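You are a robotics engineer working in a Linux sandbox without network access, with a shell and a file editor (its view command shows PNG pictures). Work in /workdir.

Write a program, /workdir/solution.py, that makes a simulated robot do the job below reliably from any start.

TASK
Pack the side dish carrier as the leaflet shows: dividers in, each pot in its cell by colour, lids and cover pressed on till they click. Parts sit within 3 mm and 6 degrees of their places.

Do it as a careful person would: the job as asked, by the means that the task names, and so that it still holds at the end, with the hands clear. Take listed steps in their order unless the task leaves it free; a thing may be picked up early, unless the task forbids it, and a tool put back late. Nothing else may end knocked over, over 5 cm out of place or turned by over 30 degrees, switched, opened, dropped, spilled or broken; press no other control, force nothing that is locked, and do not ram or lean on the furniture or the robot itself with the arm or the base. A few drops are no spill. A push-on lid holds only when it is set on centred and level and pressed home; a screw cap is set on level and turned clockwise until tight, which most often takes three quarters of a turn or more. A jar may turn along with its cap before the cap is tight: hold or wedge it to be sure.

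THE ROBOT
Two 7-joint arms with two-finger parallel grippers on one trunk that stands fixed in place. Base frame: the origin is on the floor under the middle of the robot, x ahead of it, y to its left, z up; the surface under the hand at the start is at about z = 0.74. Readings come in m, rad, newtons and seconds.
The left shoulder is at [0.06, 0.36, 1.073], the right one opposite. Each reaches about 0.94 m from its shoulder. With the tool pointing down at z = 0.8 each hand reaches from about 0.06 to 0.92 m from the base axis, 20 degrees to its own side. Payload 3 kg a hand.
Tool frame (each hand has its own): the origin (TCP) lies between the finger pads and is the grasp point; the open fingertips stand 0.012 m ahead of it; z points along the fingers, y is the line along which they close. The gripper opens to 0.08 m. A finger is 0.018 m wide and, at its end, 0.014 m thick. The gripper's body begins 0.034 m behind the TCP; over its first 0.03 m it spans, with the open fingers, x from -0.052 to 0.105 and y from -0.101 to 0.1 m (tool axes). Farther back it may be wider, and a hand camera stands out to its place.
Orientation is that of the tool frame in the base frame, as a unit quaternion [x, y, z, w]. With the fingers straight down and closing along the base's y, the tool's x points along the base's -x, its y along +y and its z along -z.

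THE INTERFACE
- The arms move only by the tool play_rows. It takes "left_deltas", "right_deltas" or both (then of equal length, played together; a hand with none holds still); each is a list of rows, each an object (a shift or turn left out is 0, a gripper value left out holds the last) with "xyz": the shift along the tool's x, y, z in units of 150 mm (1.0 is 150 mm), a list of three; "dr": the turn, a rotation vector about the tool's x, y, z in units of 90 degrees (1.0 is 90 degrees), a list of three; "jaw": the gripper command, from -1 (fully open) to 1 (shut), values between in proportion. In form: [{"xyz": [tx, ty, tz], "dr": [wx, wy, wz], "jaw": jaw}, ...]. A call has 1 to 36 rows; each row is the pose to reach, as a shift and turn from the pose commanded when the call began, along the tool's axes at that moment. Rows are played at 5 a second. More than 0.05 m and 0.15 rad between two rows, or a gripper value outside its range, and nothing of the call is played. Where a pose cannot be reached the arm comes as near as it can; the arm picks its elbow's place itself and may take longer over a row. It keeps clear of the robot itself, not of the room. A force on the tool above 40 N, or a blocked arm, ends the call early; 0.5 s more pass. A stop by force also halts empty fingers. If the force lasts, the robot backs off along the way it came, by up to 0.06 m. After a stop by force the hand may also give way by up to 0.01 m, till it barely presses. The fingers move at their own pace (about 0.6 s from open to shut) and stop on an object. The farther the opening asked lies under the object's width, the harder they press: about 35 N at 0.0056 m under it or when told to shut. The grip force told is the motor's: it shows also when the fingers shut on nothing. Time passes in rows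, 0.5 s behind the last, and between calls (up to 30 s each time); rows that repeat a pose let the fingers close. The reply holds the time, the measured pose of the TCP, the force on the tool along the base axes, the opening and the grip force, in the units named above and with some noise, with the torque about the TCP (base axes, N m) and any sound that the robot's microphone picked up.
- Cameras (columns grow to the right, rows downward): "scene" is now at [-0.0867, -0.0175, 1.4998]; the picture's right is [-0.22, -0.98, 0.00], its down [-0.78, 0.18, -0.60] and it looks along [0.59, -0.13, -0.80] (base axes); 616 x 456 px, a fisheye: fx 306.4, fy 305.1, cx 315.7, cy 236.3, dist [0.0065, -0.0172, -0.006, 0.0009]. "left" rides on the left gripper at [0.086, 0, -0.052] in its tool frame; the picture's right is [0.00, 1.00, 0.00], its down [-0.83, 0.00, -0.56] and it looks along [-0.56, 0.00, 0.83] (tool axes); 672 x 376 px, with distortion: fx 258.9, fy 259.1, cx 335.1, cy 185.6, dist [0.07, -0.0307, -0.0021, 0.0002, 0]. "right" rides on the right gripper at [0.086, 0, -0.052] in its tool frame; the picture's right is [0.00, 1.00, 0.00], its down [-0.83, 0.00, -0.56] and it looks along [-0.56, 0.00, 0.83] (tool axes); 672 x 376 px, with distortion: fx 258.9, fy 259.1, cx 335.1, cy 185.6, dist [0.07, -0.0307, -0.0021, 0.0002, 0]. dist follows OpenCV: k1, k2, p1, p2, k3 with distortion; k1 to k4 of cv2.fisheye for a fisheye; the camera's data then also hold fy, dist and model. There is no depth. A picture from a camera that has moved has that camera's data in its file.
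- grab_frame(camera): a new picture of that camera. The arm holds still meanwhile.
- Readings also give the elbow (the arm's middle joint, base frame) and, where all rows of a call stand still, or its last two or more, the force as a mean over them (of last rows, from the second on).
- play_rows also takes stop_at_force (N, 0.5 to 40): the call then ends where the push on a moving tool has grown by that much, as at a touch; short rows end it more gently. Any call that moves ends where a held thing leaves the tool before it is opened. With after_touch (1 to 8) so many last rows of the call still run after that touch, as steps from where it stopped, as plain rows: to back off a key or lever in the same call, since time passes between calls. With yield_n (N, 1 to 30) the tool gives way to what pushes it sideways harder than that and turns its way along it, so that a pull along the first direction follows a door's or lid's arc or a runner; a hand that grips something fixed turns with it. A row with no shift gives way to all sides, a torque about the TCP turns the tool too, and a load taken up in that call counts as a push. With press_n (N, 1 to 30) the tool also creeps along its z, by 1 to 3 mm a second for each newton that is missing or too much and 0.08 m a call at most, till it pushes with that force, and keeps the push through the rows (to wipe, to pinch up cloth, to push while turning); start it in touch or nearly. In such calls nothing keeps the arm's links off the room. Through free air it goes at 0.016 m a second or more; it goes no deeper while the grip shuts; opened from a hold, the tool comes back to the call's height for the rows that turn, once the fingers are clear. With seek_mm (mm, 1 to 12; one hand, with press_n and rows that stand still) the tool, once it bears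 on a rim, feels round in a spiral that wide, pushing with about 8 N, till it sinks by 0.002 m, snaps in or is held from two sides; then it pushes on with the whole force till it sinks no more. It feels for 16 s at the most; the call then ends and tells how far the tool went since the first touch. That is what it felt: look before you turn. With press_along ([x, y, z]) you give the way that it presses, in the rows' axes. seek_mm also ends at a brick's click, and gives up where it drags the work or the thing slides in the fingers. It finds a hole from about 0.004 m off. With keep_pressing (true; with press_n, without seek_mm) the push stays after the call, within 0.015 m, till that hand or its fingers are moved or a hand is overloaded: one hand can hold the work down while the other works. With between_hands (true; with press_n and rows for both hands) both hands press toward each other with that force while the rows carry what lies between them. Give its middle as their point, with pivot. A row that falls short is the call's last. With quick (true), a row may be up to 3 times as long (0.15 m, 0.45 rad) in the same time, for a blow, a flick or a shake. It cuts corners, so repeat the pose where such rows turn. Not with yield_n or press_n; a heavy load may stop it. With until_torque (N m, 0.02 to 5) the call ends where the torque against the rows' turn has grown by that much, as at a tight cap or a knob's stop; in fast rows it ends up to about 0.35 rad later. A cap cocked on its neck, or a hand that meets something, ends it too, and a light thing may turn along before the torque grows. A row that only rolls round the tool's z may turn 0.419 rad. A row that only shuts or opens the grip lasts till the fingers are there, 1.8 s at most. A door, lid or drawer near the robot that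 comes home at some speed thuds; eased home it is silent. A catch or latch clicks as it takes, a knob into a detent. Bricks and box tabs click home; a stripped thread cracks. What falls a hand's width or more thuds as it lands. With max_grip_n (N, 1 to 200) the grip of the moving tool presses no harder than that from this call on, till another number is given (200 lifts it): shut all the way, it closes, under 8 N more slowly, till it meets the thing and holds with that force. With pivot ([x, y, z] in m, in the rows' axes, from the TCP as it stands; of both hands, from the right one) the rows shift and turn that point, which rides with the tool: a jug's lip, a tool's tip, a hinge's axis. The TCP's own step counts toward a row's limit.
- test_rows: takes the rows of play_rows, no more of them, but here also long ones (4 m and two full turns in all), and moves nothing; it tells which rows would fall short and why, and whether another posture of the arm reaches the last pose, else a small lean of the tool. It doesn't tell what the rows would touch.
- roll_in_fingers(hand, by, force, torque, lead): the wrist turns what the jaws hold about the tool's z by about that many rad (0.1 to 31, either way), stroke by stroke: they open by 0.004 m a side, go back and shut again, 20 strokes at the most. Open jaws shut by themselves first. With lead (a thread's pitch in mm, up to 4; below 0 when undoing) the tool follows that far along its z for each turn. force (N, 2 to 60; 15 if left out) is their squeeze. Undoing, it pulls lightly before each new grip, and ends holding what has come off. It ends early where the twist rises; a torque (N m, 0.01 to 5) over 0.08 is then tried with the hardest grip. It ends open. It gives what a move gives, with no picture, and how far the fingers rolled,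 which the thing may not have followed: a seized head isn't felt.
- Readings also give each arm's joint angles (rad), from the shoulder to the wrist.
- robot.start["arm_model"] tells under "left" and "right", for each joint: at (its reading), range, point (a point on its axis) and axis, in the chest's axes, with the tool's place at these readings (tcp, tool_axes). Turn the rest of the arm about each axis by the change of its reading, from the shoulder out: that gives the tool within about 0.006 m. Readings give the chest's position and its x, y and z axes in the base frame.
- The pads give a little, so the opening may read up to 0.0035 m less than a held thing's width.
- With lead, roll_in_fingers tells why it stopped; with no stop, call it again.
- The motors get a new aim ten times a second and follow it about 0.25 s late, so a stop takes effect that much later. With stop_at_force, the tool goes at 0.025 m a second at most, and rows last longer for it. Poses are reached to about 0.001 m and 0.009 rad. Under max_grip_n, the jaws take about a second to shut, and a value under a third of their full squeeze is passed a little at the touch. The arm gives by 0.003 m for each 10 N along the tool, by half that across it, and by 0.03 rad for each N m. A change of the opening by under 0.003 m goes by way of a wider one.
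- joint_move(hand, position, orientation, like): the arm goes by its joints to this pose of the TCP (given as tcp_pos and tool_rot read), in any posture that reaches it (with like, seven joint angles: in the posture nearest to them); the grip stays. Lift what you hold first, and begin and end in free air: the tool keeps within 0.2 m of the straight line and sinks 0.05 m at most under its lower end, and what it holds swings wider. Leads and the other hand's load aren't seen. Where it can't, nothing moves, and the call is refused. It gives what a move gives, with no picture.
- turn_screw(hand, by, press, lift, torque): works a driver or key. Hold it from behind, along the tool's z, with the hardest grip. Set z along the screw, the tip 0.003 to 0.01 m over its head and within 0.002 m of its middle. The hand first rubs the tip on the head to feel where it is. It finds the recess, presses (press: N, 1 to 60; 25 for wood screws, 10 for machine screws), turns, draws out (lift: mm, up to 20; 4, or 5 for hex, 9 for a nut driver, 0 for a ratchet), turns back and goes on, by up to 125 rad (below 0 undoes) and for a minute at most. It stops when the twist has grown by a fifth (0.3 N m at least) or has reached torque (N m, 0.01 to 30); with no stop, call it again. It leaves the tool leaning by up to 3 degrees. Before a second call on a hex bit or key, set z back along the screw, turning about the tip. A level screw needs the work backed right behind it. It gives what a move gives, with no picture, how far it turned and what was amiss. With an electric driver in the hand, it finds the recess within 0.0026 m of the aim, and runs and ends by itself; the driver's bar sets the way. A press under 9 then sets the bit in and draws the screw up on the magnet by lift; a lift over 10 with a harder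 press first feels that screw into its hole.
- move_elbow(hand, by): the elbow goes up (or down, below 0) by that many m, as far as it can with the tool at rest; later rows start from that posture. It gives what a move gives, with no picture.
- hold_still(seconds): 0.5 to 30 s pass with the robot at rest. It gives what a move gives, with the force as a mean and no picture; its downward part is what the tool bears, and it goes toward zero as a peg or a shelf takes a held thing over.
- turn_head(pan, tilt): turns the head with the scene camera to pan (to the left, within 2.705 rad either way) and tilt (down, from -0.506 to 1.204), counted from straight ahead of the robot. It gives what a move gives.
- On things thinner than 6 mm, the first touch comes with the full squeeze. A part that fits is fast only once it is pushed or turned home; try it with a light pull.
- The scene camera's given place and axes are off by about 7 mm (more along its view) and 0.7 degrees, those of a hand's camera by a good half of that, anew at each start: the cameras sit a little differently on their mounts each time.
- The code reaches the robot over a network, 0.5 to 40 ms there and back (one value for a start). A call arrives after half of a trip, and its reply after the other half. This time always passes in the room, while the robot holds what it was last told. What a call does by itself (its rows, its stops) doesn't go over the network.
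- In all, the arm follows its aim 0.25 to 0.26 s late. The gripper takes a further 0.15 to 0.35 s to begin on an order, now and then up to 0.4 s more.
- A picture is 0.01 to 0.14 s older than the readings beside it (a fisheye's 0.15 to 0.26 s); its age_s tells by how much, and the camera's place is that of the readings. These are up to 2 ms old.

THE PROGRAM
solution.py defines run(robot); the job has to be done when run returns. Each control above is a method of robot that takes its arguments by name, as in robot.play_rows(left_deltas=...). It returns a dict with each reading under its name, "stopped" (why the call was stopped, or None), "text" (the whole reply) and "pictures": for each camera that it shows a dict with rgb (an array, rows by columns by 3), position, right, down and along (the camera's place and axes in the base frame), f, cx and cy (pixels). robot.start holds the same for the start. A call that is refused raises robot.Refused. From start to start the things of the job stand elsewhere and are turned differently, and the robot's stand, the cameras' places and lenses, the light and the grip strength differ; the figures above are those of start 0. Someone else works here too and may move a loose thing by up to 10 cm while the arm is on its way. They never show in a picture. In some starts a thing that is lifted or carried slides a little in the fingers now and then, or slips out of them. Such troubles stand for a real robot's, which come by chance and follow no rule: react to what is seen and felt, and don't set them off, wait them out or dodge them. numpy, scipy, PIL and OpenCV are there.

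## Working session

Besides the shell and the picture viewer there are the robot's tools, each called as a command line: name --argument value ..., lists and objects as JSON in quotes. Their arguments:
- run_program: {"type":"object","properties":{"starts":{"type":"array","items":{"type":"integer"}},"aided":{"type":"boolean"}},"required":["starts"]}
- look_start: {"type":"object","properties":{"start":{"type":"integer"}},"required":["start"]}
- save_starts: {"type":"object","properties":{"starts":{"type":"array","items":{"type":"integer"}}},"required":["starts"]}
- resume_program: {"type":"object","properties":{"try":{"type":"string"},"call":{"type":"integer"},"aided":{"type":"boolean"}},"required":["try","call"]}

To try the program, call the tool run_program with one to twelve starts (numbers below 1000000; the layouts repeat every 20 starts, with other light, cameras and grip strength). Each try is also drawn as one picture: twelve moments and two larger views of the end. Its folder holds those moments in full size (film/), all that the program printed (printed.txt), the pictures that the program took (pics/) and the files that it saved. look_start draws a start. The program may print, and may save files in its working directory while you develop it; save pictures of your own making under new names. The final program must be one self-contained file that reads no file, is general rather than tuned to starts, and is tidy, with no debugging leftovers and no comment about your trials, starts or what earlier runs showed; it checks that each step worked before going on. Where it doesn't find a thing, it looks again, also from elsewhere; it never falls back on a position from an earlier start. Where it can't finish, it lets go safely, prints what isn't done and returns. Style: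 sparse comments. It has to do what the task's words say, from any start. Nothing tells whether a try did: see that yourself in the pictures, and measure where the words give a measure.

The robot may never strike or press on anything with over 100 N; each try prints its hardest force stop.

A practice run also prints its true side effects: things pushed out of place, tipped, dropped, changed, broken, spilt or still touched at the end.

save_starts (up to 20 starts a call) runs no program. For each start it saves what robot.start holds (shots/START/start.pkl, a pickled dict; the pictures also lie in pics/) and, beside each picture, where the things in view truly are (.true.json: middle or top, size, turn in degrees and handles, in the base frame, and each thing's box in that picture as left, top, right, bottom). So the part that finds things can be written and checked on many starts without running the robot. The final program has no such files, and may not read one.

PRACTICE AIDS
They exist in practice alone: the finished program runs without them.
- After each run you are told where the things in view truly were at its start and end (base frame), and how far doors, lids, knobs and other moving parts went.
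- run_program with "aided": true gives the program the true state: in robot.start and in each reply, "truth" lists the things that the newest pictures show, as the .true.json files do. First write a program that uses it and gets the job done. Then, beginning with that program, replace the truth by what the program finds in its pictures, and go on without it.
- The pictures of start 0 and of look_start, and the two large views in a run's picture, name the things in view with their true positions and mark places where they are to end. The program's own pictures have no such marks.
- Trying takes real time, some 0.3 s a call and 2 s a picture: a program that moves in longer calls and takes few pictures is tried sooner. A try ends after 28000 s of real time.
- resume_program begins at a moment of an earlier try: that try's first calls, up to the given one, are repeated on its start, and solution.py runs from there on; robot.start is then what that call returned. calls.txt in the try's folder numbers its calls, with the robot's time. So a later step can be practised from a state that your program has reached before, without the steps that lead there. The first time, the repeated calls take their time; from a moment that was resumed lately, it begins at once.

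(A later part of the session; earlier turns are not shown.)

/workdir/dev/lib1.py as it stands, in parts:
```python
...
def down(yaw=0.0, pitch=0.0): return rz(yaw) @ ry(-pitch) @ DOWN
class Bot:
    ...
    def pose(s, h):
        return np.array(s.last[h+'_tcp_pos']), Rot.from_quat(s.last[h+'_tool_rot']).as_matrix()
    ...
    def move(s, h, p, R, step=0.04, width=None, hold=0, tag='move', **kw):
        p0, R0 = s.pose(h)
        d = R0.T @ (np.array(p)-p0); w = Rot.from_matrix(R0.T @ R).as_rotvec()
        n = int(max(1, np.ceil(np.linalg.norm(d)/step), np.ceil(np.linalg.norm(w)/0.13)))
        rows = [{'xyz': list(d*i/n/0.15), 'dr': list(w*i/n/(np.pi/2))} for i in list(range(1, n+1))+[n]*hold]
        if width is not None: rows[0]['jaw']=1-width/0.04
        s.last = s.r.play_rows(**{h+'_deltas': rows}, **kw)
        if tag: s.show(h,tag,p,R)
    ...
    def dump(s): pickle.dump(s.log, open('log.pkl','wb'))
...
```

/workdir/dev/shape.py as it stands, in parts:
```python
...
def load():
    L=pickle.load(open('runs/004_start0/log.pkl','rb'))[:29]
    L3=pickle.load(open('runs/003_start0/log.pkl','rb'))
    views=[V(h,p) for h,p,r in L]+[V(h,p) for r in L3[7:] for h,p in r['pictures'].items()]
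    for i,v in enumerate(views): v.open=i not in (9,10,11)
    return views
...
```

run_program --starts '[0]' --aided true

```text
start 0: the program ran to its end; ended at 192 s after 160 calls; force stops 0; side effects: none; picture: runs/005_start0/film.png
truly, at the start (base frame, m): carrier pan middle [0.493, -0.119, 0.753], turned -91.0 degrees; long divider middle [0.671, -0.113, 0.762], turned -97.0 degrees; short divider middle [0.611, -0.106, 0.762], turned -97.0 degrees; short divider middle [0.641, -0.109, 0.762], turned -97.0 degrees; kimchi pot middle [0.426, 0.187, 0.763], turned 175.0 degrees; spinach pot middle [0.681, 0.051, 0.763], turned -150.0 degrees; pickled radish pot middle [0.58, 0.286, 0.763], turned 68.0 degrees; black bean pot middle [0.404, 0.075, 0.763], turned -108.0 degrees; bean sprout pot middle [0.614, 0.172, 0.763], turned 113.0 degrees; seaweed pot middle [0.553, 0.085, 0.763], turned 21.0 degrees; pot lid middle [0.356, -0.021, 0.751], turned -106.0 degrees; pot lid middle [0.349, -0.112, 0.751], turned 82.0 degrees; pot lid middle [0.358, -0.2, 0.751], turned 150.0 degrees; pot lid middle [0.413, -0.298, 0.751], turned 91.0 degrees; pot lid middle [0.513, -0.287, 0.751], turned 97.0 degrees; pot lid middle [0.677, -0.289, 0.751], turned 80.0 degrees
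truly, at the end (base frame, m): carrier pan middle [0.492, -0.119, 0.753], turned -90.0 degrees; long divider middle [0.492, -0.12, 0.761], turned -91.0 degrees; short divider middle [0.493, -0.085, 0.761], turned 179.0 degrees; short divider middle [0.492, -0.153, 0.761], turned 179.0 degrees; kimchi pot middle [0.528, -0.051, 0.767], turned 174.0 degrees; spinach pot middle [0.527, -0.12, 0.767], turned -177.0 degrees; pickled radish pot middle [0.58, 0.286, 0.763], turned 68.0 degrees; black bean pot middle [0.404, 0.075, 0.763], turned -108.0 degrees; bean sprout pot middle [0.614, 0.172, 0.763], turned 113.0 degrees; seaweed pot middle [0.553, 0.085, 0.763], turned 21.0 degrees; pot lid middle [0.356, -0.021, 0.751], turned -106.0 degrees; pot lid middle [0.528, -0.051, 0.795], turned 167.0 degrees; pot lid middle [0.413, -0.298, 0.751], turned 91.0 degrees; pot lid middle [0.513, -0.287, 0.751], turned 97.0 degrees; pot lid middle [0.677, -0.289, 0.751], turned 80.0 degrees; carrier cover middle [0.492, -0.119, 0.798], turned 89.0 degrees
clock: 142.9
left_tcp_pos: [0.4484, 0.3515, 0.9981]
left_tool_rot: [-0.002, 1.0, -0.003, -0.002]
left_wrist_force: [0.2, -0.1, 0.2]
left_wrist_torque: [0.01, -0.01, -0.03]
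left_gripper_width: 0.0603
left_grip_force: 0.1
left_joint angles: [0.133, -0.386, -0.117, 2.676, -0.049, 0.852, 0.061]
left_elbow: [0.0159, 0.3758, 1.397]
right_tcp_pos: [0.5262, -0.0521, 0.8531]
right_tool_rot: [-0.152, 0.988, -0.001, -0.003]
right_wrist_force: [0.0, 0.3, 0.3]
right_wrist_torque: [-0.02, -0.01, 0.0]
right_gripper_width: 0.0297
right_grip_force: 0.0
right_joint angles: [0.276, 0.394, 0.3, 2.183, -0.204, 0.597, 0.419]
right_elbow: [0.2408, -0.2839, 1.3322]
right joints allow a turn about the tool's z of: [2.443, -4.538]
chest position: [0.0001, 0.0002, 1.073]
chest axes: [[1.0, 0.0, -0.0001], [0.0, 1.0, 0.0], [0.0001, 0.0, 1.0]]
head pan, tilt: [-0.223, 0.923]
```

```bash
cd /workdir; cat runs/005_start0/trace.txt | tr -s ' ' | cut -c1-330
```

```text
l move z 1.0008 e [-2.1 -0.7 0.8] [-2 -2 0] F [0.0, 1.6, 0.6] w 0.0801 0.1 
PICK
r settle z 0.8014 e [-0.3 0.3 -0.6] [-2 -4 -2] F [-0.6, -0.5, -0.7] w 0.0146 0.2 
r shift z 0.7768 e [-0.2 0.1 -0.2] [-2 -4 -2] F [-0.2, -0.8, 0.0] w 0.0146 0.1 
r settle z 0.7759 e [-0.1 0.2 -1.1] [0 6 9] F [-0.6, 0.4, 0.4] w 0.0146 0.1 
r shut z 0.776 e [ 0. 0.1 -1. ] [0 6 6] F [0.0, 0.6, -0.2] w 0.0023 35.4 {'left_mean force': [-0.14, -0.17, -0.03], 'right_mean force': [0.03, -0.22, 0.14]}
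r lift z 0.8584 e [ 1.5 -2.5 81.4] [0 6 9] F [0.5, -0.7, 0.3] w 0.0023 35.4 {'left_mean force': [-0.09, -0.25, 0.0], 'right_mean force': [-0.04, -0.02, -0.15]}
PLACE
r move z 0.8061 e [0.4 1.6 0.1] [ 3 0 -2] F [-0.2, 1.2, 0.2] w 0.0023 34.5 
r settle z 0.8055 e [ 0.4 0.4 -0.5] [-4 1 -2] F [-0.6, -0.8, -0.4] w 0.0023 35.0 
r settle z 0.8069 e [ 0.2 -0.2 0.9] [3 0 8] F [0.4, 1.0, -0.7] w 0.0023 34.4 
r settle z 0.8057 e [ 0.3 -0.5 -0.3] [ 3 0 -2] F [0.3, 0.1, -1.8] w 0.0023 34.4 
r down z 0.7749 e [-0.4 -0.3 -1.1] [ 3 0 -2] F [0.7, 0.0, 1.5] w 0.0023 34.5 stopped in row 10 (right hand): the force on the tool changed by as much as was asked; the commanded pose now lies on the row's line, as far along as the tool got {'stopped in row 10 (right hand)': "the force on the tool changed by as much as was asked;
r open z 0.7749 e [-0.4 -0.4 -1.1] [ 3 0 -2] F [0.5, 0.2, 0.7] w 0.0121 0.0 {'left_mean force': [-0.04, -0.06, 0.12], 'right_mean force': [0.39, -0.11, 0.03]}
PICK
r settle z 0.8022 e [ 1. -0.5 0.2] [ 0 3 -2] F [-0.6, -0.3, -0.1] w 0.0143 0.0 
r shift z 0.775 e [ 0. -1.3 -2. ] [ 0 3 -2] F [0.4, 0.1, -0.7] w 0.0143 0.0 
r settle z 0.7779 e [ 0.2 -0.3 0.9] [-1 1 6] F [0.4, -0.6, 0.7] w 0.0143 0.0 
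r shut z 0.7779 e [ 0.1 -0.3 0.9] [-1 1 6] F [0.2, 0.4, 0.1] w 0.0023 34.7 {'left_mean force': [-0.08, 0.03, -0.32], 'right_mean force': [-0.32, -0.05, -0.03]}
r lift z 0.8599 e [ 0.4 1.1 82.9] [-1 1 6] F [-0.6, 0.1, 0.2] w 0.0023 34.7 {'left_mean force': [0.02, 0.03, -0.04], 'right_mean force': [-0.17, 0.27, 0.16]}
PLACE
r move z 0.8154 e [ 0.2 1.7 -0.6] [ 2 -6 -5] F [0.5, -0.4, -0.4] w 0.0023 35.3 
r settle z 0.8164 e [0.4 0.6 0.4] [-6 4 3] F [-0.6, -0.1, 0.0] w 0.0023 35.3 
r settle z 0.8153 e [-0.2 -0.5 -0.7] [4 4 5] F [1.1, -0.2, -0.3] w 0.0023 35.3 
r settle z 0.8163 e [ 0.8 -0.6 0.3] [ 2 -6 -5] F [-0.9, 0.6, 0.5] w 0.0023 34.6 
r down z 0.7905 e [ 0.3 -0.2 14.5] [ 2 -6 -5] F [-0.4, 0.5, -0.3] w 0.0023 34.8 stopped in row 9 (right hand): the force on the tool changed by as much as was asked; the commanded pose now lies on the row's line, as far along as the tool got {'stopped in row 9 (right hand)': "the force on the tool changed by as much as was asked
r open z 0.7904 e [ 0.8 0.8 14.4] [ 2 -6 -5] F [0.4, 0.0, 0.7] w 0.0124 0.1 {'left_mean force': [0.2, -0.33, 0.23], 'right_mean force': [0.03, 0.25, 0.62]}
PICK
r settle z 0.8018 e [ 0.5 -0.8 -0.2] [ 2 7 -8] F [0.3, 0.2, -0.5] w 0.0145 0.0 
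r shift z 0.7774 e [-1.1 0.8 0.4] [ 2 7 -8] F [-0.3, 0.0, -1.1] w 0.0145 0.0 
r settle z 0.7775 e [ 0.6 -0.5 0.5] [-2 -4 1] F [0.8, 0.3, 0.2] w 0.0145 0.1 
r shut z 0.7774 e [ 1.1 -0.6 0.4] [-1 -1 1] F [0.2, -0.4, -0.2] w 0.0024 34.9 {'left_mean force': [0.06, -0.11, 0.05], 'right_mean force': [0.11, 0.07, 0.23]}
r lift z 0.8606 e [ 1.2 -3.3 83.6] [-1 -1 1] F [0.1, 0.0, 1.0] w 0.0024 34.9 {'left_mean force': [-0.15, -0.29, 0.2], 'right_mean force': [0.01, -0.26, -0.42]}
PLACE
r move z 0.8179 e [0.9 0.4 1.9] [ 0 -6 -3] F [0.5, 0.2, -0.1] w 0.0024 35.4 
r settle z 0.8157 e [-0.7 -0.6 -0.3] [ 0 -4 -3] F [0.3, 0.2, -0.5] w 0.0024 35.4 
r settle z 0.8149 e [ 0.5 0.2 -1.1] [2 6 5] F [0.5, -1.0, -1.2] w 0.0024 34.9 
r settle z 0.816 e [ 0.3 0.6 -0. ] [ 0 -4 -3] F [-0.5, 0.3, 0.0] w 0.0024 34.7 
r down z 0.7902 e [-0.1 0.2 14.2] [ 0 -4 -3] F [-0.5, -0.7, -0.4] w 0.0024 34.4 stopped in row 9 (right hand): the force on the tool changed by as much as was asked; the commanded pose now lies on the row's line, as far along as the tool got {'stopped in row 9 (right hand)': "the force on the tool changed by as much as was asked
r open z 0.7903 e [-1.1 0.5 14.3] [ 0 -4 -3] F [-0.6, -1.1, 0.0] w 0.0123 0.0 {'left_mean force': [-0.12, 0.17, -0.06], 'right_mean force': [-0.09, 0.07, 0.13]}
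r move z 0.9182 e [-0.1 1.2 -1.8] [-3 1 3] F [-0.8, 0.1, 0.0] w 0.08 0.1 
r move z 0.9529 e [-2.6 -3.9 2.9] [-2 0 -8] F [0.5, 0.6, -0.1] w 0.08 0.1 
PICK
l settle z 0.8125 e [ 0.8 -0.4 0. ] [ 5 -4 0] F [-0.2, 1.1, 0.3] w 0.0801 0.1 
l shift z 0.7882 e [ 1.3 -0.7 0.7] [ 5 -4 0] F [-0.5, 0.2, 1.2] w 0.0801 0.0 
l settle z 0.7869 e [ 0.5 -0.4 -0.6] [-2 5 0] F [0.2, -0.2, -0.6] w 0.0801 0.0 
l shut z 0.787 e [ 0.6 -0.4 -0.5] [-2 5 0] F [-0.1, -0.4, 0.0] w 0.051 21.0 {'left_mean force': [0.14, -0.01, 0.01], 'right_mean force': [0.09, 0.04, 0.06]}
l lift z 0.8587 e [-2.8 -1.3 71.2] [-2 5 0] F [0.0, 0.9, -0.6] w 0.051 20.4 {'left_mean force': [-0.06, 0.01, -0.95], 'right_mean force': [-0.31, -0.18, -0.06]}
PLACE
l move z 0.8308 e [-0.6 1.6 -0.7] [3 3 0] F [0.0, -0.9, -0.6] w 0.051 20.7 
l settle z 0.8316 e [ 0.1 -1.2 0.1] [-7 3 0] F [0.1, -0.7, -0.7] w 0.051 20.7 
l settle z 0.8323 e [-1. 0.1 0.8] [ 1 -7 0] F [0.5, -0.2, -0.6] w 0.051 19.8 
l settle z 0.8312 e [ 1.4 0.7 -0.3] [3 3 0] F [-0.9, -0.5, -1.1] w 0.051 20.7 
l down z 0.7909 e [ 1.6 0.4 -0.6] [3 3 0] F [-0.1, 1.3, 0.4] w 0.051 19.9 stopped in row 13 (left hand): the force on the tool changed by as much as was asked; the commanded pose now lies on the row's line, as far along as the tool got {'stopped in row 13 (left hand)': "the force on the tool changed by as much as was asked; the 
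l open z 0.7908 e [ 1.5 0.3 -0.7] [3 3 0] F [0.1, 1.1, 0.0] w 0.0598 0.0 {'left_mean force': [-0.03, 0.3, 0.34], 'right_mean force': [-0.3, -0.02, -0.05]}
PICK
l settle z 0.8136 e [-1. 0.6 1.1] [3 4 1] F [-0.1, -0.8, 0.3] w 0.0799 0.0 
l shift z 0.7871 e [-1.3 -0.8 -0.4] [3 4 1] F [-0.5, -0.5, 0.1] w 0.0799 0.0 
l settle z 0.7868 e [-0.2 0.3 -0.7] [-1 -6 -1] F [0.2, -0.6, -0.5] w 0.0799 0.2 
l shut z 0.787 e [ 0. 0.3 -0.5] [-1 -6 -1] F [0.6, 0.0, -1.0] w 0.0512 20.7 {'left_mean force': [-0.15, -0.09, 0.09], 'right_mean force': [0.08, -0.09, -0.05]}
l lift z 0.8596 e [-1.1 1. 72.1] [-1 -6 -1] F [0.7, -0.1, -1.1] w 0.0512 20.4 {'left_mean force': [0.2, -0.07, -0.51], 'right_mean force': [-0.35, -0.22, 0.02]}
PLACE
l move z 0.832 e [0.1 0.3 0.5] [ 0 4 -2] F [-0.6, 0.6, -0.7] w 0.0512 20.5 
l settle z 0.8322 e [0.1 0.3 0.7] [-2 -6 -2] F [0.5, -1.3, -1.3] w 0.0512 20.4 
l settle z 0.832 e [ 1.2 -0.1 0.5] [0 4 6] F [0.5, -1.0, -1.0] w 0.0512 20.3 
l settle z 0.8308 e [-0.8 0.8 -0.7] [ 8 -8 -2] F [1.1, 0.8, -1.7] w 0.0512 20.6 
l down z 0.7911 e [-0.8 -0.8 -0.4] [ 8 -8 -2] F [0.1, 0.6, -0.1] w 0.0512 20.2 stopped in row 13 (left hand): the force on the tool changed by as much as was asked; the commanded pose now lies on the row's line, as far along as the tool got {'stopped in row 13 (left hand)': "the force on the tool changed by as much as was asked;
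l open z 0.7911 e [-0.8 -0.8 -0.4] [ 8 -8 -2] F [0.2, -0.3, -1.1] w 0.0603 0.1 {'left_mean force': [-0.12, -0.02, 0.18], 'right_mean force': [0.02, 0.24, -0.02]}
l move z 0.9979 e [-2.1 1.8 -2.1] [-6 4 4] F [-0.4, 0.3, -0.6] w 0.0603 0.0 
PICK
r settle z 0.7893 e [0.3 0.1 0.8] [-2 0 -2] F [-0.8, -0.1, 0.3] w 0.0401 0.0 
r shift z 0.7637 e [-0.6 0.8 0.2] [0 0 0] F [0.7, 0.2, 0.1] w 0.0401 0.0 
r settle z 0.7636 e [-0.5 0. 0.1] [0 0 0] F [-0.6, 0.5, -0.9] w 0.0401 0.1 
r shut z 0.7636 e [-0.5 -0.1 0.1] [0 0 0] F [0.6, 0.4, 0.1] w 0.015 34.9 {'left_mean force': [-0.13, -0.21, 0.02], 'right_mean force': [0.15, 0.05, -0.25]}
r lift z 0.8589 e [-0.3 -0.1 95.4] [0 0 0] F [0.2, -0.2, -0.3] w 0.015 35.6 {'left_mean force': [-0.18, 0.13, -0.11], 'right_mean force': [-0.15, 0.09, -0.15]}
PLACE
r move z 0.8196 e [ 0.5 -0.8 -1.4] [ 0 0 -3] F [1.2, 1.3, 0.8] w 0.015 35.1 
r settle z 0.8218 e [ 0.3 -0.6 0.8] [0 0 5] F [0.4, -0.5, -0.3] w 0.015 35.4 
r settle z 0.8207 e [ 0.1 -0.6 -0.3] [ 0 0 -3] F [0.4, -1.3, -0.2] w 0.015 35.0 
r settle z 0.8219 e [-0.5 0.8 0.9] [ 0 -2 -3] F [-0.2, -0.3, 0.1] w 0.015 35.2 
r down z 0.8068 e [0.4 0.4 0.8] [ 0 -2 -3] F [0.6, -0.1, 0.1] w 0.015 34.9 stopped in row 6 (right hand): the force on the tool changed by as much as was asked; the commanded pose now lies on the row's line, as far along as the tool got {'heard': 'snap', 'stopped in row 6 (right hand)': "the force on the tool changed by as much 
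r press z 0.8066 e [0.9 0.5 0.6] [ 3 -6 -3] F [-3.1, 0.0, 14.9] w 0.015 34.5 {'left_mean force': [0.0, 0.05, 0.06], 'right_mean force': [-3.32, -0.93, 14.41]}
r open z 0.8067 e [0.8 0.3 0.7] [ 1 -6 -3] F [0.1, -0.2, -0.3] w 0.0297 0.1 {'left_mean force': [-0.13, -0.04, 0.13], 'right_mean force': [-0.08, 0.14, 0.21]}
PICK
r settle z 0.7892 e [2. 0. 0.7] [-2 0 -3] F [0.5, 0.5, -0.1] w 0.0398 0.0 
r shift z 0.7628 e [ 2.7 -0.4 -0.7] [-2 0 -3] F [-0.1, 0.1, 0.7] w 0.0398 0.1 
r settle z 0.7628 e [-0.1 -0.6 -0.7] [-2 0 -3] F [-0.7, -0.7, -0.1] w 0.0398 0.1 
r shut z 0.7628 e [-0.1 -0.7 -0.7] [-2 0 5] F [-0.3, -0.6, -0.5] w 0.0143 34.9 {'left_mean force': [0.25, -0.43, 0.11], 'right_mean force': [0.21, -0.13, -0.02]}
r lift z 0.8587 e [ 1. 0.5 95.2] [-2 0 5] F [-0.1, -1.0, -0.5] w 0.0143 34.7 {'left_mean force': [-0.12, 0.0, 0.04], 'right_mean force': [-0.1, -0.17, 0.14]}
PLACE
r move z 0.82 e [-1. -0.7 -1. ] [-2 2 -1] F [0.3, 0.6, -0.5] w 0.0143 34.9 
r settle z 0.8216 e [ 1. -0.1 0.6] [-4 1 -1] F [-0.5, -0.6, -0.1] w 0.0143 35.1 
r settle z 0.8203 e [ 0.9 -0.4 -0.7] [ 6 1 -1] F [-0.2, -0.3, -0.5] w 0.0143 35.1 
r settle z 0.8208 e [-0.1 -0.2 -0.2] [ 3 -8 -1] F [0.3, 0.4, -0.2] w 0.0143 35.2 
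r down z 0.8111 e [1.1 0.8 5.1] [ 1 -8 -1] F [0.0, 0.3, -0.2] w 0.0151 34.7 stopped in row 5 (right hand): the force on the tool changed by as much as was asked; the commanded pose now lies on the row's line, as far along as the tool got {'stopped in row 5 (right hand)': "the force on the tool changed by as much as was asked; th
r press z 0.8068 e [2.3 1.3 0.8] [ 3 -20 -1] F [-5.8, -4.7, 29.9] w 0.0151 35.2 {'left_mean force': [0.07, -0.03, 0.12], 'right_mean force': [-5.24, -3.68, 23.74], 'heard': 'snap'}
r open z 0.8071 e [2. 1.4 1.1] [ 3 -22 -1] F [0.5, 0.2, 0.9] w 0.0297 0.0 {'left_mean force': [0.23, 0.04, 0.05], 'right_mean force': [-0.44, -0.07, -0.01]}
PICK
r settle z 0.8408 e [ 0.1 -0.3 -0.2] [2 0 2] F [-0.1, 0.1, -0.4] w 0.0397 0.0 
r shift z 0.8179 e [1.2 0.8 1.9] [2 0 2] F [-0.1, -0.5, -0.1] w 0.0397 0.1 
r settle z 0.8158 e [ 0.4 -0.1 -0.2] [2 0 0] F [0.0, 0.2, -0.5] w 0.0397 0.1 
r shut z 0.8158 e [ 0.4 -0.1 -0.2] [2 0 2] F [0.1, -1.5, 0.2] w 0.014 34.7 {'left_mean force': [-0.14, 0.05, 0.07], 'right_mean force': [-0.04, 0.28, 0.34]}
r lift z 0.9101 e [-0.2 -0.1 94.1] [2 0 0] F [0.0, -0.6, -3.1] w 0.014 35.1 {'left_mean force': [-0.22, -0.22, -0.18], 'right_mean force': [-0.01, 0.05, -2.71]}
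PLACE
r move z 0.852 e [-0.7 2.3 2. ] [ 1 -1 -5] F [0.7, -0.5, -2.9] w 0.014 35.1 
r settle z 0.8497 e [-0.1 0.3 -0.3] [3 0 3] F [-0.6, 0.5, -3.1] w 0.014 34.9 
r settle z 0.8497 e [ 0.5 -0.9 -0.3] [3 0 3] F [0.6, -0.6, -2.9] w 0.014 35.1 
r settle z 0.8499 e [-0.1 0.3 -0.1] [3 0 3] F [-0.4, -0.5, -2.8] w 0.014 34.8 
r down z 0.832 e [-0.4 0.2 0. ] [ 0 0 -5] F [1.7, 0.6, -4.2] w 0.014 34.6 stopped in row 7 (right hand): the force on the tool changed by as much as was asked; the commanded pose now lies on the row's line, as far along as the tool got {'heard': 'snap', 'stopped in row 7 (right hand)': "the force on the tool changed by as much a
r press z 0.8319 e [-0.3 0.3 -0.1] [ 1 -4 -5] F [-7.1, -5.0, 26.4] w 0.014 34.7 {'left_mean force': [0.04, -0.06, -0.15], 'right_mean force': [-6.72, -5.14, 22.42]}
r open z 0.832 e [-0.5 0.2 0. ] [ 3 -6 -5] F [1.2, 0.1, -0.2] w 0.0399 0.1 {'left_mean force': [-0.16, -0.01, -0.25], 'right_mean force': [-0.05, 0.04, -0.51]}
```

```bash
cd /workdir; cat > dev/lm.py <<'E'
import pickle,cv2,numpy as np,sys
L=pickle.load(open(sys.argv[1]+'/log.pkl','rb'));cols=int(sys.argv[2]);sc=float(sys.argv[3])
def g(i):
    im=cv2.resize(np.ascontiguousarray(L[i][1]['rgb'][::-1,::-1,::-1]),None,fx=sc,fy=sc,interpolation=cv2.INTER_AREA); cv2.putText(im,f'{i} {L[i][3]}',(3,14),0,0.5,(0,255,255),1); return im
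I=list(map(int,sys.argv[4:]))
cv2.imwrite('dev/m.png',np.vstack([np.hstack([g(i) for i in I[k:k+cols]]) for k in range(0,len(I),cols)]))
E
python3 dev/lm.py runs/005_start0 3 0.9 0 1 3 5 6 7 12 14 16 22 30 32
```

```text
(no output)
```

View /workdir/dev/m.png

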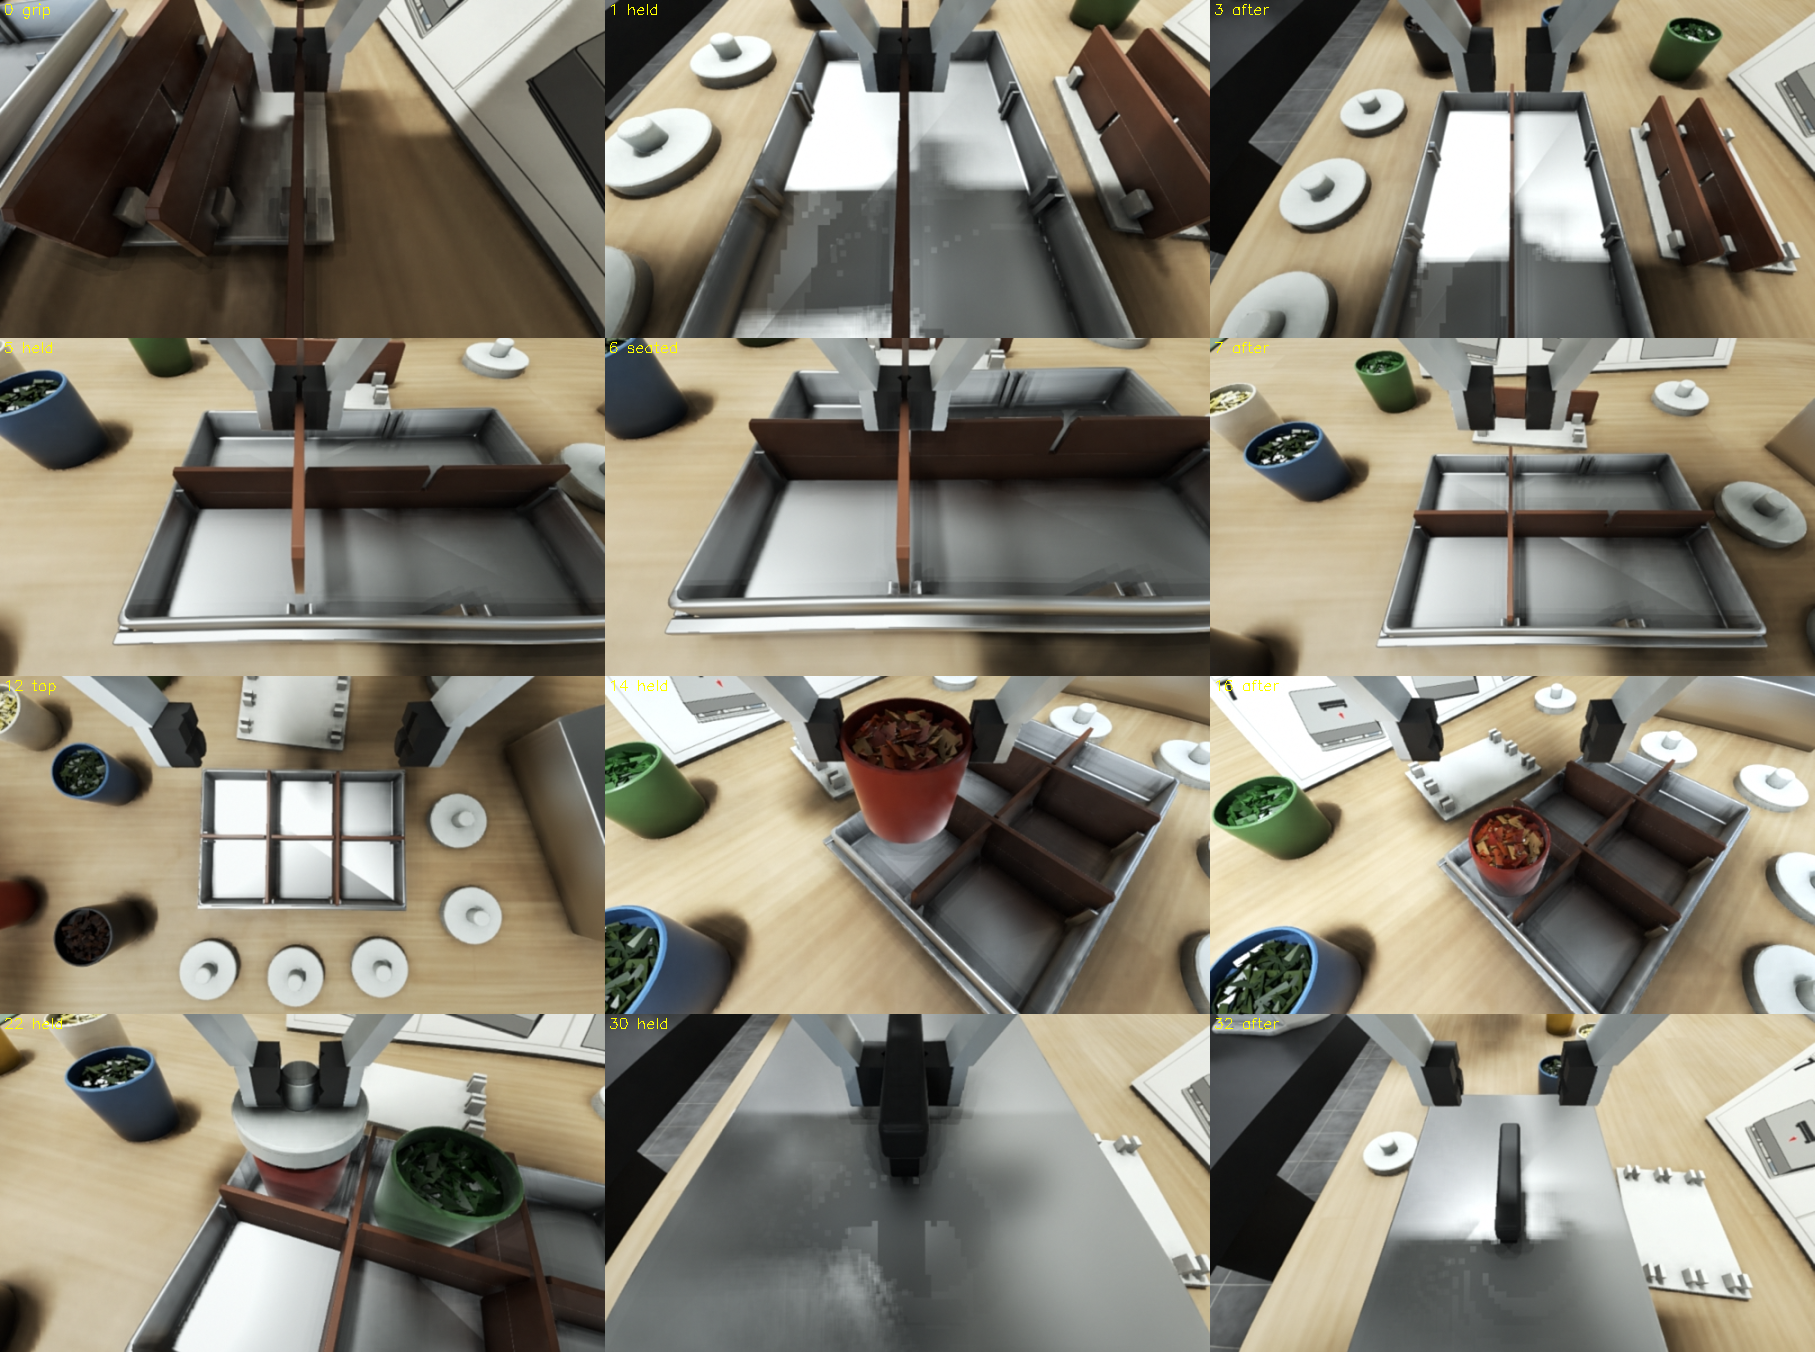

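```bash
cd /workdir; cat > dev/e4.py <<'E'
def run(robot):
    b = Bot(robot); out=[]
    h='right'
    for p,R in (([0.5,-0.15,0.9],down(0.7,0.2)),):
        b.move(h,p,R)
        for d,w in (([.0002,.0002,.0002],[0,0,0]),([0,0,0],[.0015,.0015,.0015])):
            for k in [0]+[1]*18+[0,0]+[-1]*14:
                b.last=robot.play_rows(right_deltas=[{'xyz':list(R.T@np.array(d)*k/.15),'dr':list(R.T@np.array(w)*k/(np.pi/2))}])
                out.append((np.array(d)*k,np.array(w)*k,*b.pose(h),b.last['right_joint angles']))
    pickle.dump(out,open('st.pkl','wb'))
    r=robot.test_rows(right_deltas=[{'xyz':[-1,0,0]},{'xyz':[-3,0,0]}]); print(r)
    r=robot.test_rows(right_deltas=[{'xyz':[-1,0,0]}]); print(r)
    r=robot.move_elbow(hand='right',by=0.1); print({k:v for k,v in r.items() if 'right' in k or k not in b.keys})
E
cat dev/lib1.py dev/e4.py > solution.py
```

```text
(no output)
```

run_program --starts '[1,2]' --aided true

```text
start 1: the program ran to its end; ended at 55 s after 74 calls; force stops 0; side effects: none; picture: runs/006_start1/film.png
truly, at the start (base frame, m): carrier pan middle [0.461, -0.165, 0.753], turned -95.0 degrees; long divider middle [0.659, -0.142, 0.762], turned -90.0 degrees; short divider middle [0.599, -0.141, 0.762], turned -90.0 degrees; short divider middle [0.629, -0.141, 0.762], turned -90.0 degrees; kimchi pot middle [0.325, 0.239, 0.763], turned -126.0 degrees; spinach pot middle [0.516, 0.037, 0.763], turned -118.0 degrees; pickled radish pot middle [0.468, 0.201, 0.763], turned -127.0 degrees; black bean pot middle [0.365, 0.141, 0.763], turned -78.0 degrees; bean sprout pot middle [0.636, 0.174, 0.763], turned -118.0 degrees; seaweed pot middle [0.382, 0.041, 0.763], turned 150.0 degrees; pot lid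 middle [0.277, -0.033, 0.751], turned -3.0 degrees; pot lid middle [0.311, -0.161, 0.751], turned 58.0 degrees; pot lid middle [0.303, -0.28, 0.751], turned -107.0 degrees; pot lid middle [0.373, -0.388, 0.751], turned 74.0 degrees; pot lid middle [0.485, -0.34, 0.751], turned 41.0 degrees; pot lid middle [0.626, -0.333, 0.751], turned 172.0 degrees
truly, at the end (base frame, m): carrier pan middle [0.461, -0.165, 0.753], turned -95.0 degrees; long divider middle [0.659, -0.142, 0.762], turned -90.0 degrees; short divider middle [0.599, -0.141, 0.762], turned -90.0 degrees; short divider middle [0.629, -0.141, 0.762], turned -90.0 degrees; kimchi pot middle [0.325, 0.239, 0.763], turned -126.0 degrees; spinach pot middle [0.516, 0.037, 0.763], turned -118.0 degrees; pickled radish pot middle [0.468, 0.201, 0.763], turned -127.0 degrees; black bean pot middle [0.365, 0.141, 0.763], turned -78.0 degrees; bean sprout pot middle [0.636, 0.174, 0.763], turned -118.0 degrees; seaweed pot middle [0.382, 0.041, 0.763], turned 150.0 degrees; pot lid middle [0.277, -0.033, 0.751], turned -3.0 degrees; pot lid middle [0.311, -0.161, 0.751], turned 58.0 degrees; pot lid middle [0.303, -0.28, 0.751], turned -107.0 degrees; pot lid middle [0.373, -0.388, 0.751], turned 74.0 degrees; pot lid middle [0.485, -0.34, 0.751], turned 41.0 degrees; pot lid middle [0.626, -0.333, 0.751], turned 172.0 degrees
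, 0.034], 'yaw': -90.0, 'tilt': 0, 'foot_top_z': [0.745, 0.779]}, {'name': 'short divider', 'centre': [0.599, -0.141, 0.762], 'size': [0.131, 0.003, 0.034], 'yaw': -90.0, 'tilt': 0, 'foot_top_z': [0.745, 0.779]}, {'name': 'short divider', 'centre': [0.629, -0.141, 0.762], 'size': [0.131, 0.003, 0.034], 'yaw': -90.0, 'tilt': 0, 'foot_top_z': [0.745, 0.779]}, {'name': 'kimchi pot', 'centre': [0.325, 0.239, 0.763], 'size': [0.052, 0.052, 0.046], 'yaw': -126.0, 'tilt': 0, 'foot_top_z': [0.74, 0.786]}, {'name': 'spinach pot', 'centre': [0.516, 0.037, 0.763], 'size': [0.052, 0.052, 0.046], 'yaw': -118.0, 'tilt': 0, 'foot_top_z': [0.74, 0.786]}, {'name': 'pickled radish pot', 'centre': [0.468, 0.201, 0.763], 'size': [0.052, 0.052, 0.046], 'yaw': -127.0, 'tilt': 0, 'foot_top_z': [0.74, 0.786]}, {'name': 'black bean pot', 'centre': [0.365, 0.141, 0.763], 'size': [0.052, 0.052, 0.046], 'yaw': -78.0, 'tilt': 0, 'foot_top_z': [0.74, 0.786]}, {'name': 'bean sprout pot', 'centre': [0.636, 0.174, 0.763], 'size': [0.052, 0.052, 0.046], 'yaw': -118.0, 'tilt': 0, 'foot_top_z': [0.74, 0.786]}, {'name': 'seaweed pot', 'centre': [0.382, 0.041, 0.763], 'size': [0.052, 0.052, 0.046], 'yaw': 150.0, 'tilt': 0, 'foot_top_z': [0.74, 0.786]}, {'name': 'pot lid', 'centre': [0.277, -0.033, 0.751], 'size': [0.058, 0.058, 0.023], 'yaw': -3.0, 'tilt': 0, 'foot_top_z': [0.74, 0.763]}, {'name': 'pot lid', 'centre': [0.311, -0.161, 0.751], 'size': [0.058, 0.058, 0.023], 'yaw': 58.0, 'tilt': 0, 'foot_top_z': [0.74, 0.763]}, {'name': 'pot lid', 'centre': [0.303, -0.28, 0.751], 'size': [0.058, 0.058, 0.023], 'yaw': -107.0, 'tilt': 0, 'foot_top_z': [0.74, 0.763]}, {'name': 'pot lid', 'centre': [0.373, -0.388, 0.751], 'size': [0.058, 0.058, 0.023], 'yaw': 74.0, 'tilt': 0, 'foot_top_z': [0.74, 0.763]}, {'name':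 'pot lid', 'centre': [0.485, -0.34, 0.751], 'size': [0.058, 0.058, 0.023], 'yaw': 41.0, 'tilt': 0, 'foot_top_z': [0.74, 0.763]}, {'name': 'pot lid', 'centre': [0.626, -0.333, 0.751], 'size': [0.058, 0.058, 0.023], 'yaw': 172.0, 'tilt': 0, 'foot_top_z': [0.74, 0.763]}], 'pictures': {}}
{'right_tcp_pos': [0.5006, -0.1492, 0.9], 'right_tool_rot': [-0.346, 0.933, 0.039, 0.093], 'right_wrist_force': [0.1, 0.3, -0.6], 'right_wrist_torque': [-0.02, 0.03, 0.01], 'right_gripper_width': 0.0799, 'right_grip_force': 0.1, 'right_joint angles': [0.201, 0.073, 0.246, 2.564, 0.14, 0.316, -0.394], 'right_elbow': [0.1578, -0.3181, 1.384], 'right hand out of reach, approached as far as the arm can': 'row 1'}

start 2: the program ran to its end; ended at 52 s after 74 calls; force stops 0; side effects: none; picture: runs/006_start2/film.png
truly, at the start (base frame, m): carrier pan middle [0.554, 0.046, 0.753], turned -95.0 degrees; long divider middle [0.754, 0.036, 0.762], turned -69.0 degrees; short divider middle [0.698, 0.015, 0.762], turned -69.0 degrees; short divider middle [0.726, 0.025, 0.762], turned -69.0 degrees; kimchi pot middle [0.412, 0.336, 0.763], turned 58.0 degrees; spinach pot middle [0.751, 0.191, 0.763], turned -177.0 degrees; pickled radish pot middle [0.557, 0.328, 0.763], turned 65.0 degrees; black bean pot middle [0.434, 0.218, 0.763], turned -48.0 degrees; bean sprout pot middle [0.674, 0.346, 0.763], turned -69.0 degrees; seaweed pot middle [0.549, 0.236, 0.763], turned 0.0 degrees; pot lid middle [0.413, 0.129, 0.751], turned 91.0 degrees; pot lid middle [0.415, 0.023, 0.751], turned 20.0 degrees; pot lid middle [0.412, -0.064, 0.751], turned 93.0 degrees; pot lid middle [0.425, -0.158, 0.751], turned 15.0 degrees; pot lid middle [0.535, -0.168, 0.751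], turned 117.0 degrees; pot lid middle [0.679, -0.168, 0.751], turned 170.0 degrees
truly, at the end (base frame, m): carrier pan middle [0.554, 0.046, 0.753], turned -95.0 degrees; long divider middle [0.754, 0.036, 0.762], turned -69.0 degrees; short divider middle [0.698, 0.015, 0.762], turned -69.0 degrees; short divider middle [0.726, 0.025, 0.762], turned -69.0 degrees; kimchi pot middle [0.412, 0.336, 0.763], turned 58.0 degrees; spinach pot middle [0.751, 0.191, 0.763], turned -177.0 degrees; pickled radish pot middle [0.557, 0.328, 0.763], turned 65.0 degrees; black bean pot middle [0.434, 0.218, 0.763], turned -48.0 degrees; bean sprout pot middle [0.674, 0.346, 0.763], turned -69.0 degrees; seaweed pot middle [0.549, 0.236, 0.763], turned 0.0 degrees; pot lid middle [0.413, 0.129, 0.751], turned 91.0 degrees; pot lid middle [0.415, 0.023, 0.751], turned 20.0 degrees; pot lid middle [0.412, -0.064, 0.751], turned 93.0 degrees; pot lid middle [0.425, -0.158, 0.751], turned 15.0 degrees; pot lid middle [0.535, -0.168, 0.751], turned 117.0 degrees; pot lid middle [0.679, -0.168, 0.751], turned 170.0 degrees
 0.003, 0.034], 'yaw': -69.0, 'tilt': 0, 'foot_top_z': [0.745, 0.779]}, {'name': 'short divider', 'centre': [0.698, 0.015, 0.762], 'size': [0.131, 0.003, 0.034], 'yaw': -69.0, 'tilt': 0, 'foot_top_z': [0.745, 0.779]}, {'name': 'short divider', 'centre': [0.726, 0.025, 0.762], 'size': [0.131, 0.003, 0.034], 'yaw': -69.0, 'tilt': 0, 'foot_top_z': [0.745, 0.779]}, {'name': 'kimchi pot', 'centre': [0.412, 0.336, 0.763], 'size': [0.052, 0.052, 0.046], 'yaw': 58.0, 'tilt': 0, 'foot_top_z': [0.74, 0.786]}, {'name': 'spinach pot', 'centre': [0.751, 0.191, 0.763], 'size': [0.052, 0.052, 0.046], 'yaw': -177.0, 'tilt': 0, 'foot_top_z': [0.74, 0.786]}, {'name': 'pickled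 radish pot', 'centre': [0.557, 0.328, 0.763], 'size': [0.052, 0.052, 0.046], 'yaw': 65.0, 'tilt': 0, 'foot_top_z': [0.74, 0.786]}, {'name': 'black bean pot', 'centre': [0.434, 0.218, 0.763], 'size': [0.052, 0.052, 0.046], 'yaw': -48.0, 'tilt': 0, 'foot_top_z': [0.74, 0.786]}, {'name': 'bean sprout pot', 'centre': [0.674, 0.346, 0.763], 'size': [0.052, 0.052, 0.046], 'yaw': -69.0, 'tilt': 0, 'foot_top_z': [0.74, 0.786]}, {'name': 'seaweed pot', 'centre': [0.549, 0.236, 0.763], 'size': [0.052, 0.052, 0.046], 'yaw': 0.0, 'tilt': 0, 'foot_top_z': [0.74, 0.786]}, {'name': 'pot lid', 'centre': [0.413, 0.129, 0.751], 'size': [0.058, 0.058, 0.023], 'yaw': 91.0, 'tilt': 0, 'foot_top_z': [0.74, 0.763]}, {'name': 'pot lid', 'centre': [0.415, 0.023, 0.751], 'size': [0.058, 0.058, 0.023], 'yaw': 20.0, 'tilt': 0, 'foot_top_z': [0.74, 0.763]}, {'name': 'pot lid', 'centre': [0.412, -0.064, 0.751], 'size': [0.058, 0.058, 0.023], 'yaw': 93.0, 'tilt': 0, 'foot_top_z': [0.74, 0.763]}, {'name': 'pot lid', 'centre': [0.425, -0.158, 0.751], 'size': [0.058, 0.058, 0.023], 'yaw': 15.0, 'tilt': 0, 'foot_top_z': [0.74, 0.763]}, {'name': 'pot lid', 'centre': [0.535, -0.168, 0.751], 'size': [0.058, 0.058, 0.023], 'yaw': 117.0, 'tilt': 0, 'foot_top_z': [0.74, 0.763]}, {'name': 'pot lid', 'centre': [0.679, -0.168, 0.751], 'size': [0.058, 0.058, 0.023], 'yaw': 170.0, 'tilt': 0, 'foot_top_z': [0.74, 0.763]}], 'pictures': {}}
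{'right_tcp_pos': [0.5003, -0.1493, 0.9003], 'right_tool_rot': [-0.343, 0.934, 0.039, 0.091], 'right_wrist_force': [0.6, -0.6, -0.6], 'right_wrist_torque': [0.03, -0.01, -0.03], 'right_gripper_width': 0.08, 'right_grip_force': 0.1, 'right_joint angles': [0.229, 0.072, 0.218, 2.562, 0.14, 0.325, -0.389], 'right_elbow': [0.1573, -0.3184, 1.3808], 'right hand out of reach, approached as far as the arm can': 'row 1'}
```

```bash
cd /workdir; ls -l --time-style=full-iso runs/00[67]*/st.pkl; python3 - <<'E'
import pickle,numpy as np,glob
from scipy.spatial.transform import Rotation as Rot
np.set_printoptions(suppress=True,linewidth=250,precision=1)
for f in sorted(glob.glob('runs/*/st.pkl'))[:1]:
    o=pickle.load(open(f,'rb'))
    print(((np.array([x[2] for x in o[:35]])-[.5,-.15,.9])*1000).T)
    print((np.array([Rot.from_matrix(x[3]@o[35][3].T).as_rotvec() for x in o[35:]])*1000).T.round().astype(int))
    print((np.array([Rot.from_matrix(x[3]@np.diag([-1,1,-1])).as_euler('xyz',degrees=True) for x in o[35:]])).T)
    print(((np.array([x[2] for x in o[35:]])-[.5,-.15,.9])*1000).T)
E
```

```text
-rw-r--r-- 1 agent agent 23676 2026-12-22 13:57:17.613205413 +0000 runs/006_start1/st.pkl
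-rw-r--r-- 1 agent agent 23676 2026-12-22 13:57:11.036707595 +0000 runs/006_start2/st.pkl
[[ 0.6  0.5  1.1  1.   1.   1.3  1.1  1.1  0.2  1.5  1.5  1.5  1.5  3.1  3.   3.2  3.2  3.2  3.4  3.4  3.4  3.4  3.4  3.1  3.1  3.1  2.7  2.8  2.7  1.7  1.8  1.6  1.6  1.6  0.7]
 [-1.2 -1.3  0.1  0.   0.   0.9 -0.1 -0.1  1.4  1.   2.   2.   2.   2.5  2.4  2.8  2.8  2.8  3.7  3.6  3.6  3.6  3.6  2.5  2.7  2.6  1.5  1.6  1.7  2.1  2.1  0.9  1.   1.   0.6]
 [-0.9  0.2  0.3  0.2  0.2  1.1  0.6  0.6  0.4  1.6  1.7  1.6  1.6  1.6  1.5  2.5  2.5  2.5  2.6  2.5  2.6  2.5  2.5  1.3  1.4  1.4  2.5  2.6  1.5  1.4  1.5  0.4  0.4  0.4  0.3]]
[[ 0  0  0 10  9  9  9 12  9 11 19 24 24 24 21 23 24 25 25 25 25 25 25 25 25 21 21 22 22 18 18 18 12 12 10]
 [ 0  0  0  6  3  3  3 13 11 12  8 19 19 19 17 18 27 25 25 25 25 25 25 25 25 17 20 18 18 10 10 10 10 10  3]
 [ 0  0  0  7  7  7  7  8 16 17 15 16 16 16 24 25 23 25 25 25 25 25 25 25 25 24 16 16 16 17 17 17 11 11 12]]
[[ -0.1  -0.1  -0.1   0.6   0.4   0.4   0.4   0.9   0.7   0.8   1.1   1.7   1.7   1.7   1.5   1.6   2.    2.    2.    2.    2.    2.    2.    2.    2.    1.5   1.6   1.6   1.6   1.1   1.1   1.1   0.8   0.8   0.5]
 [-11.3 -11.3 -11.3 -11.5 -11.5 -11.5 -11.5 -11.2 -11.2 -11.2 -11.7 -11.4 -11.4 -11.4 -11.4 -11.4 -11.  -11.2 -11.2 -11.2 -11.2 -11.2 -11.2 -11.2 -11.2 -11.4 -11.2 -11.4 -11.4 -11.6 -11.6 -11.6 -11.3 -11.3 -11.6]
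 [ 40.1  40.1  40.1  40.4  40.4  40.4  40.4  40.4  40.8  40.9  40.7  40.7  40.7  40.7  41.2  41.2  41.   41.1  41.1  41.1  41.1  41.1  41.1  41.1  41.1  41.2  40.6  40.7  40.7  40.8  40.8  40.8  40.5  40.5  40.6]]
[[ 0.7  0.7  0.7  0.5  0.6  0.6  0.6  0.7  0.7  0.7  0.6 -0.3 -0.4 -0.4  0.7  0.5  0.7  0.6  0.6  0.6  0.6  0.6  0.6  0.6  0.6  0.7  0.4  1.6  1.5  1.   0.8  0.8  0.9  0.7  0.6]
 [ 0.6  0.6  0.6  0.8  0.6  0.6  0.6  0.7  0.6  0.6  0.5  0.7  0.7  0.7  0.5  0.4  0.4  0.4  0.4  0.4  0.4  0.4  0.4  0.4  0.4  1.5  1.   0.9  0.9  0.1  0.6  0.6  0.6  0.7  0.7]
 [ 0.3  0.3  0.3  0.2  0.3  0.3  0.3  0.3  0.3  0.3  0.2  0.4  0.4  0.4  0.4  0.3  0.3  0.3  0.3  0.3  0.3  0.3  0.3  0.3  0.3  0.5  0.3  1.5  1.4  1.1  1.   1.   1.1  0.   0. ]]
```

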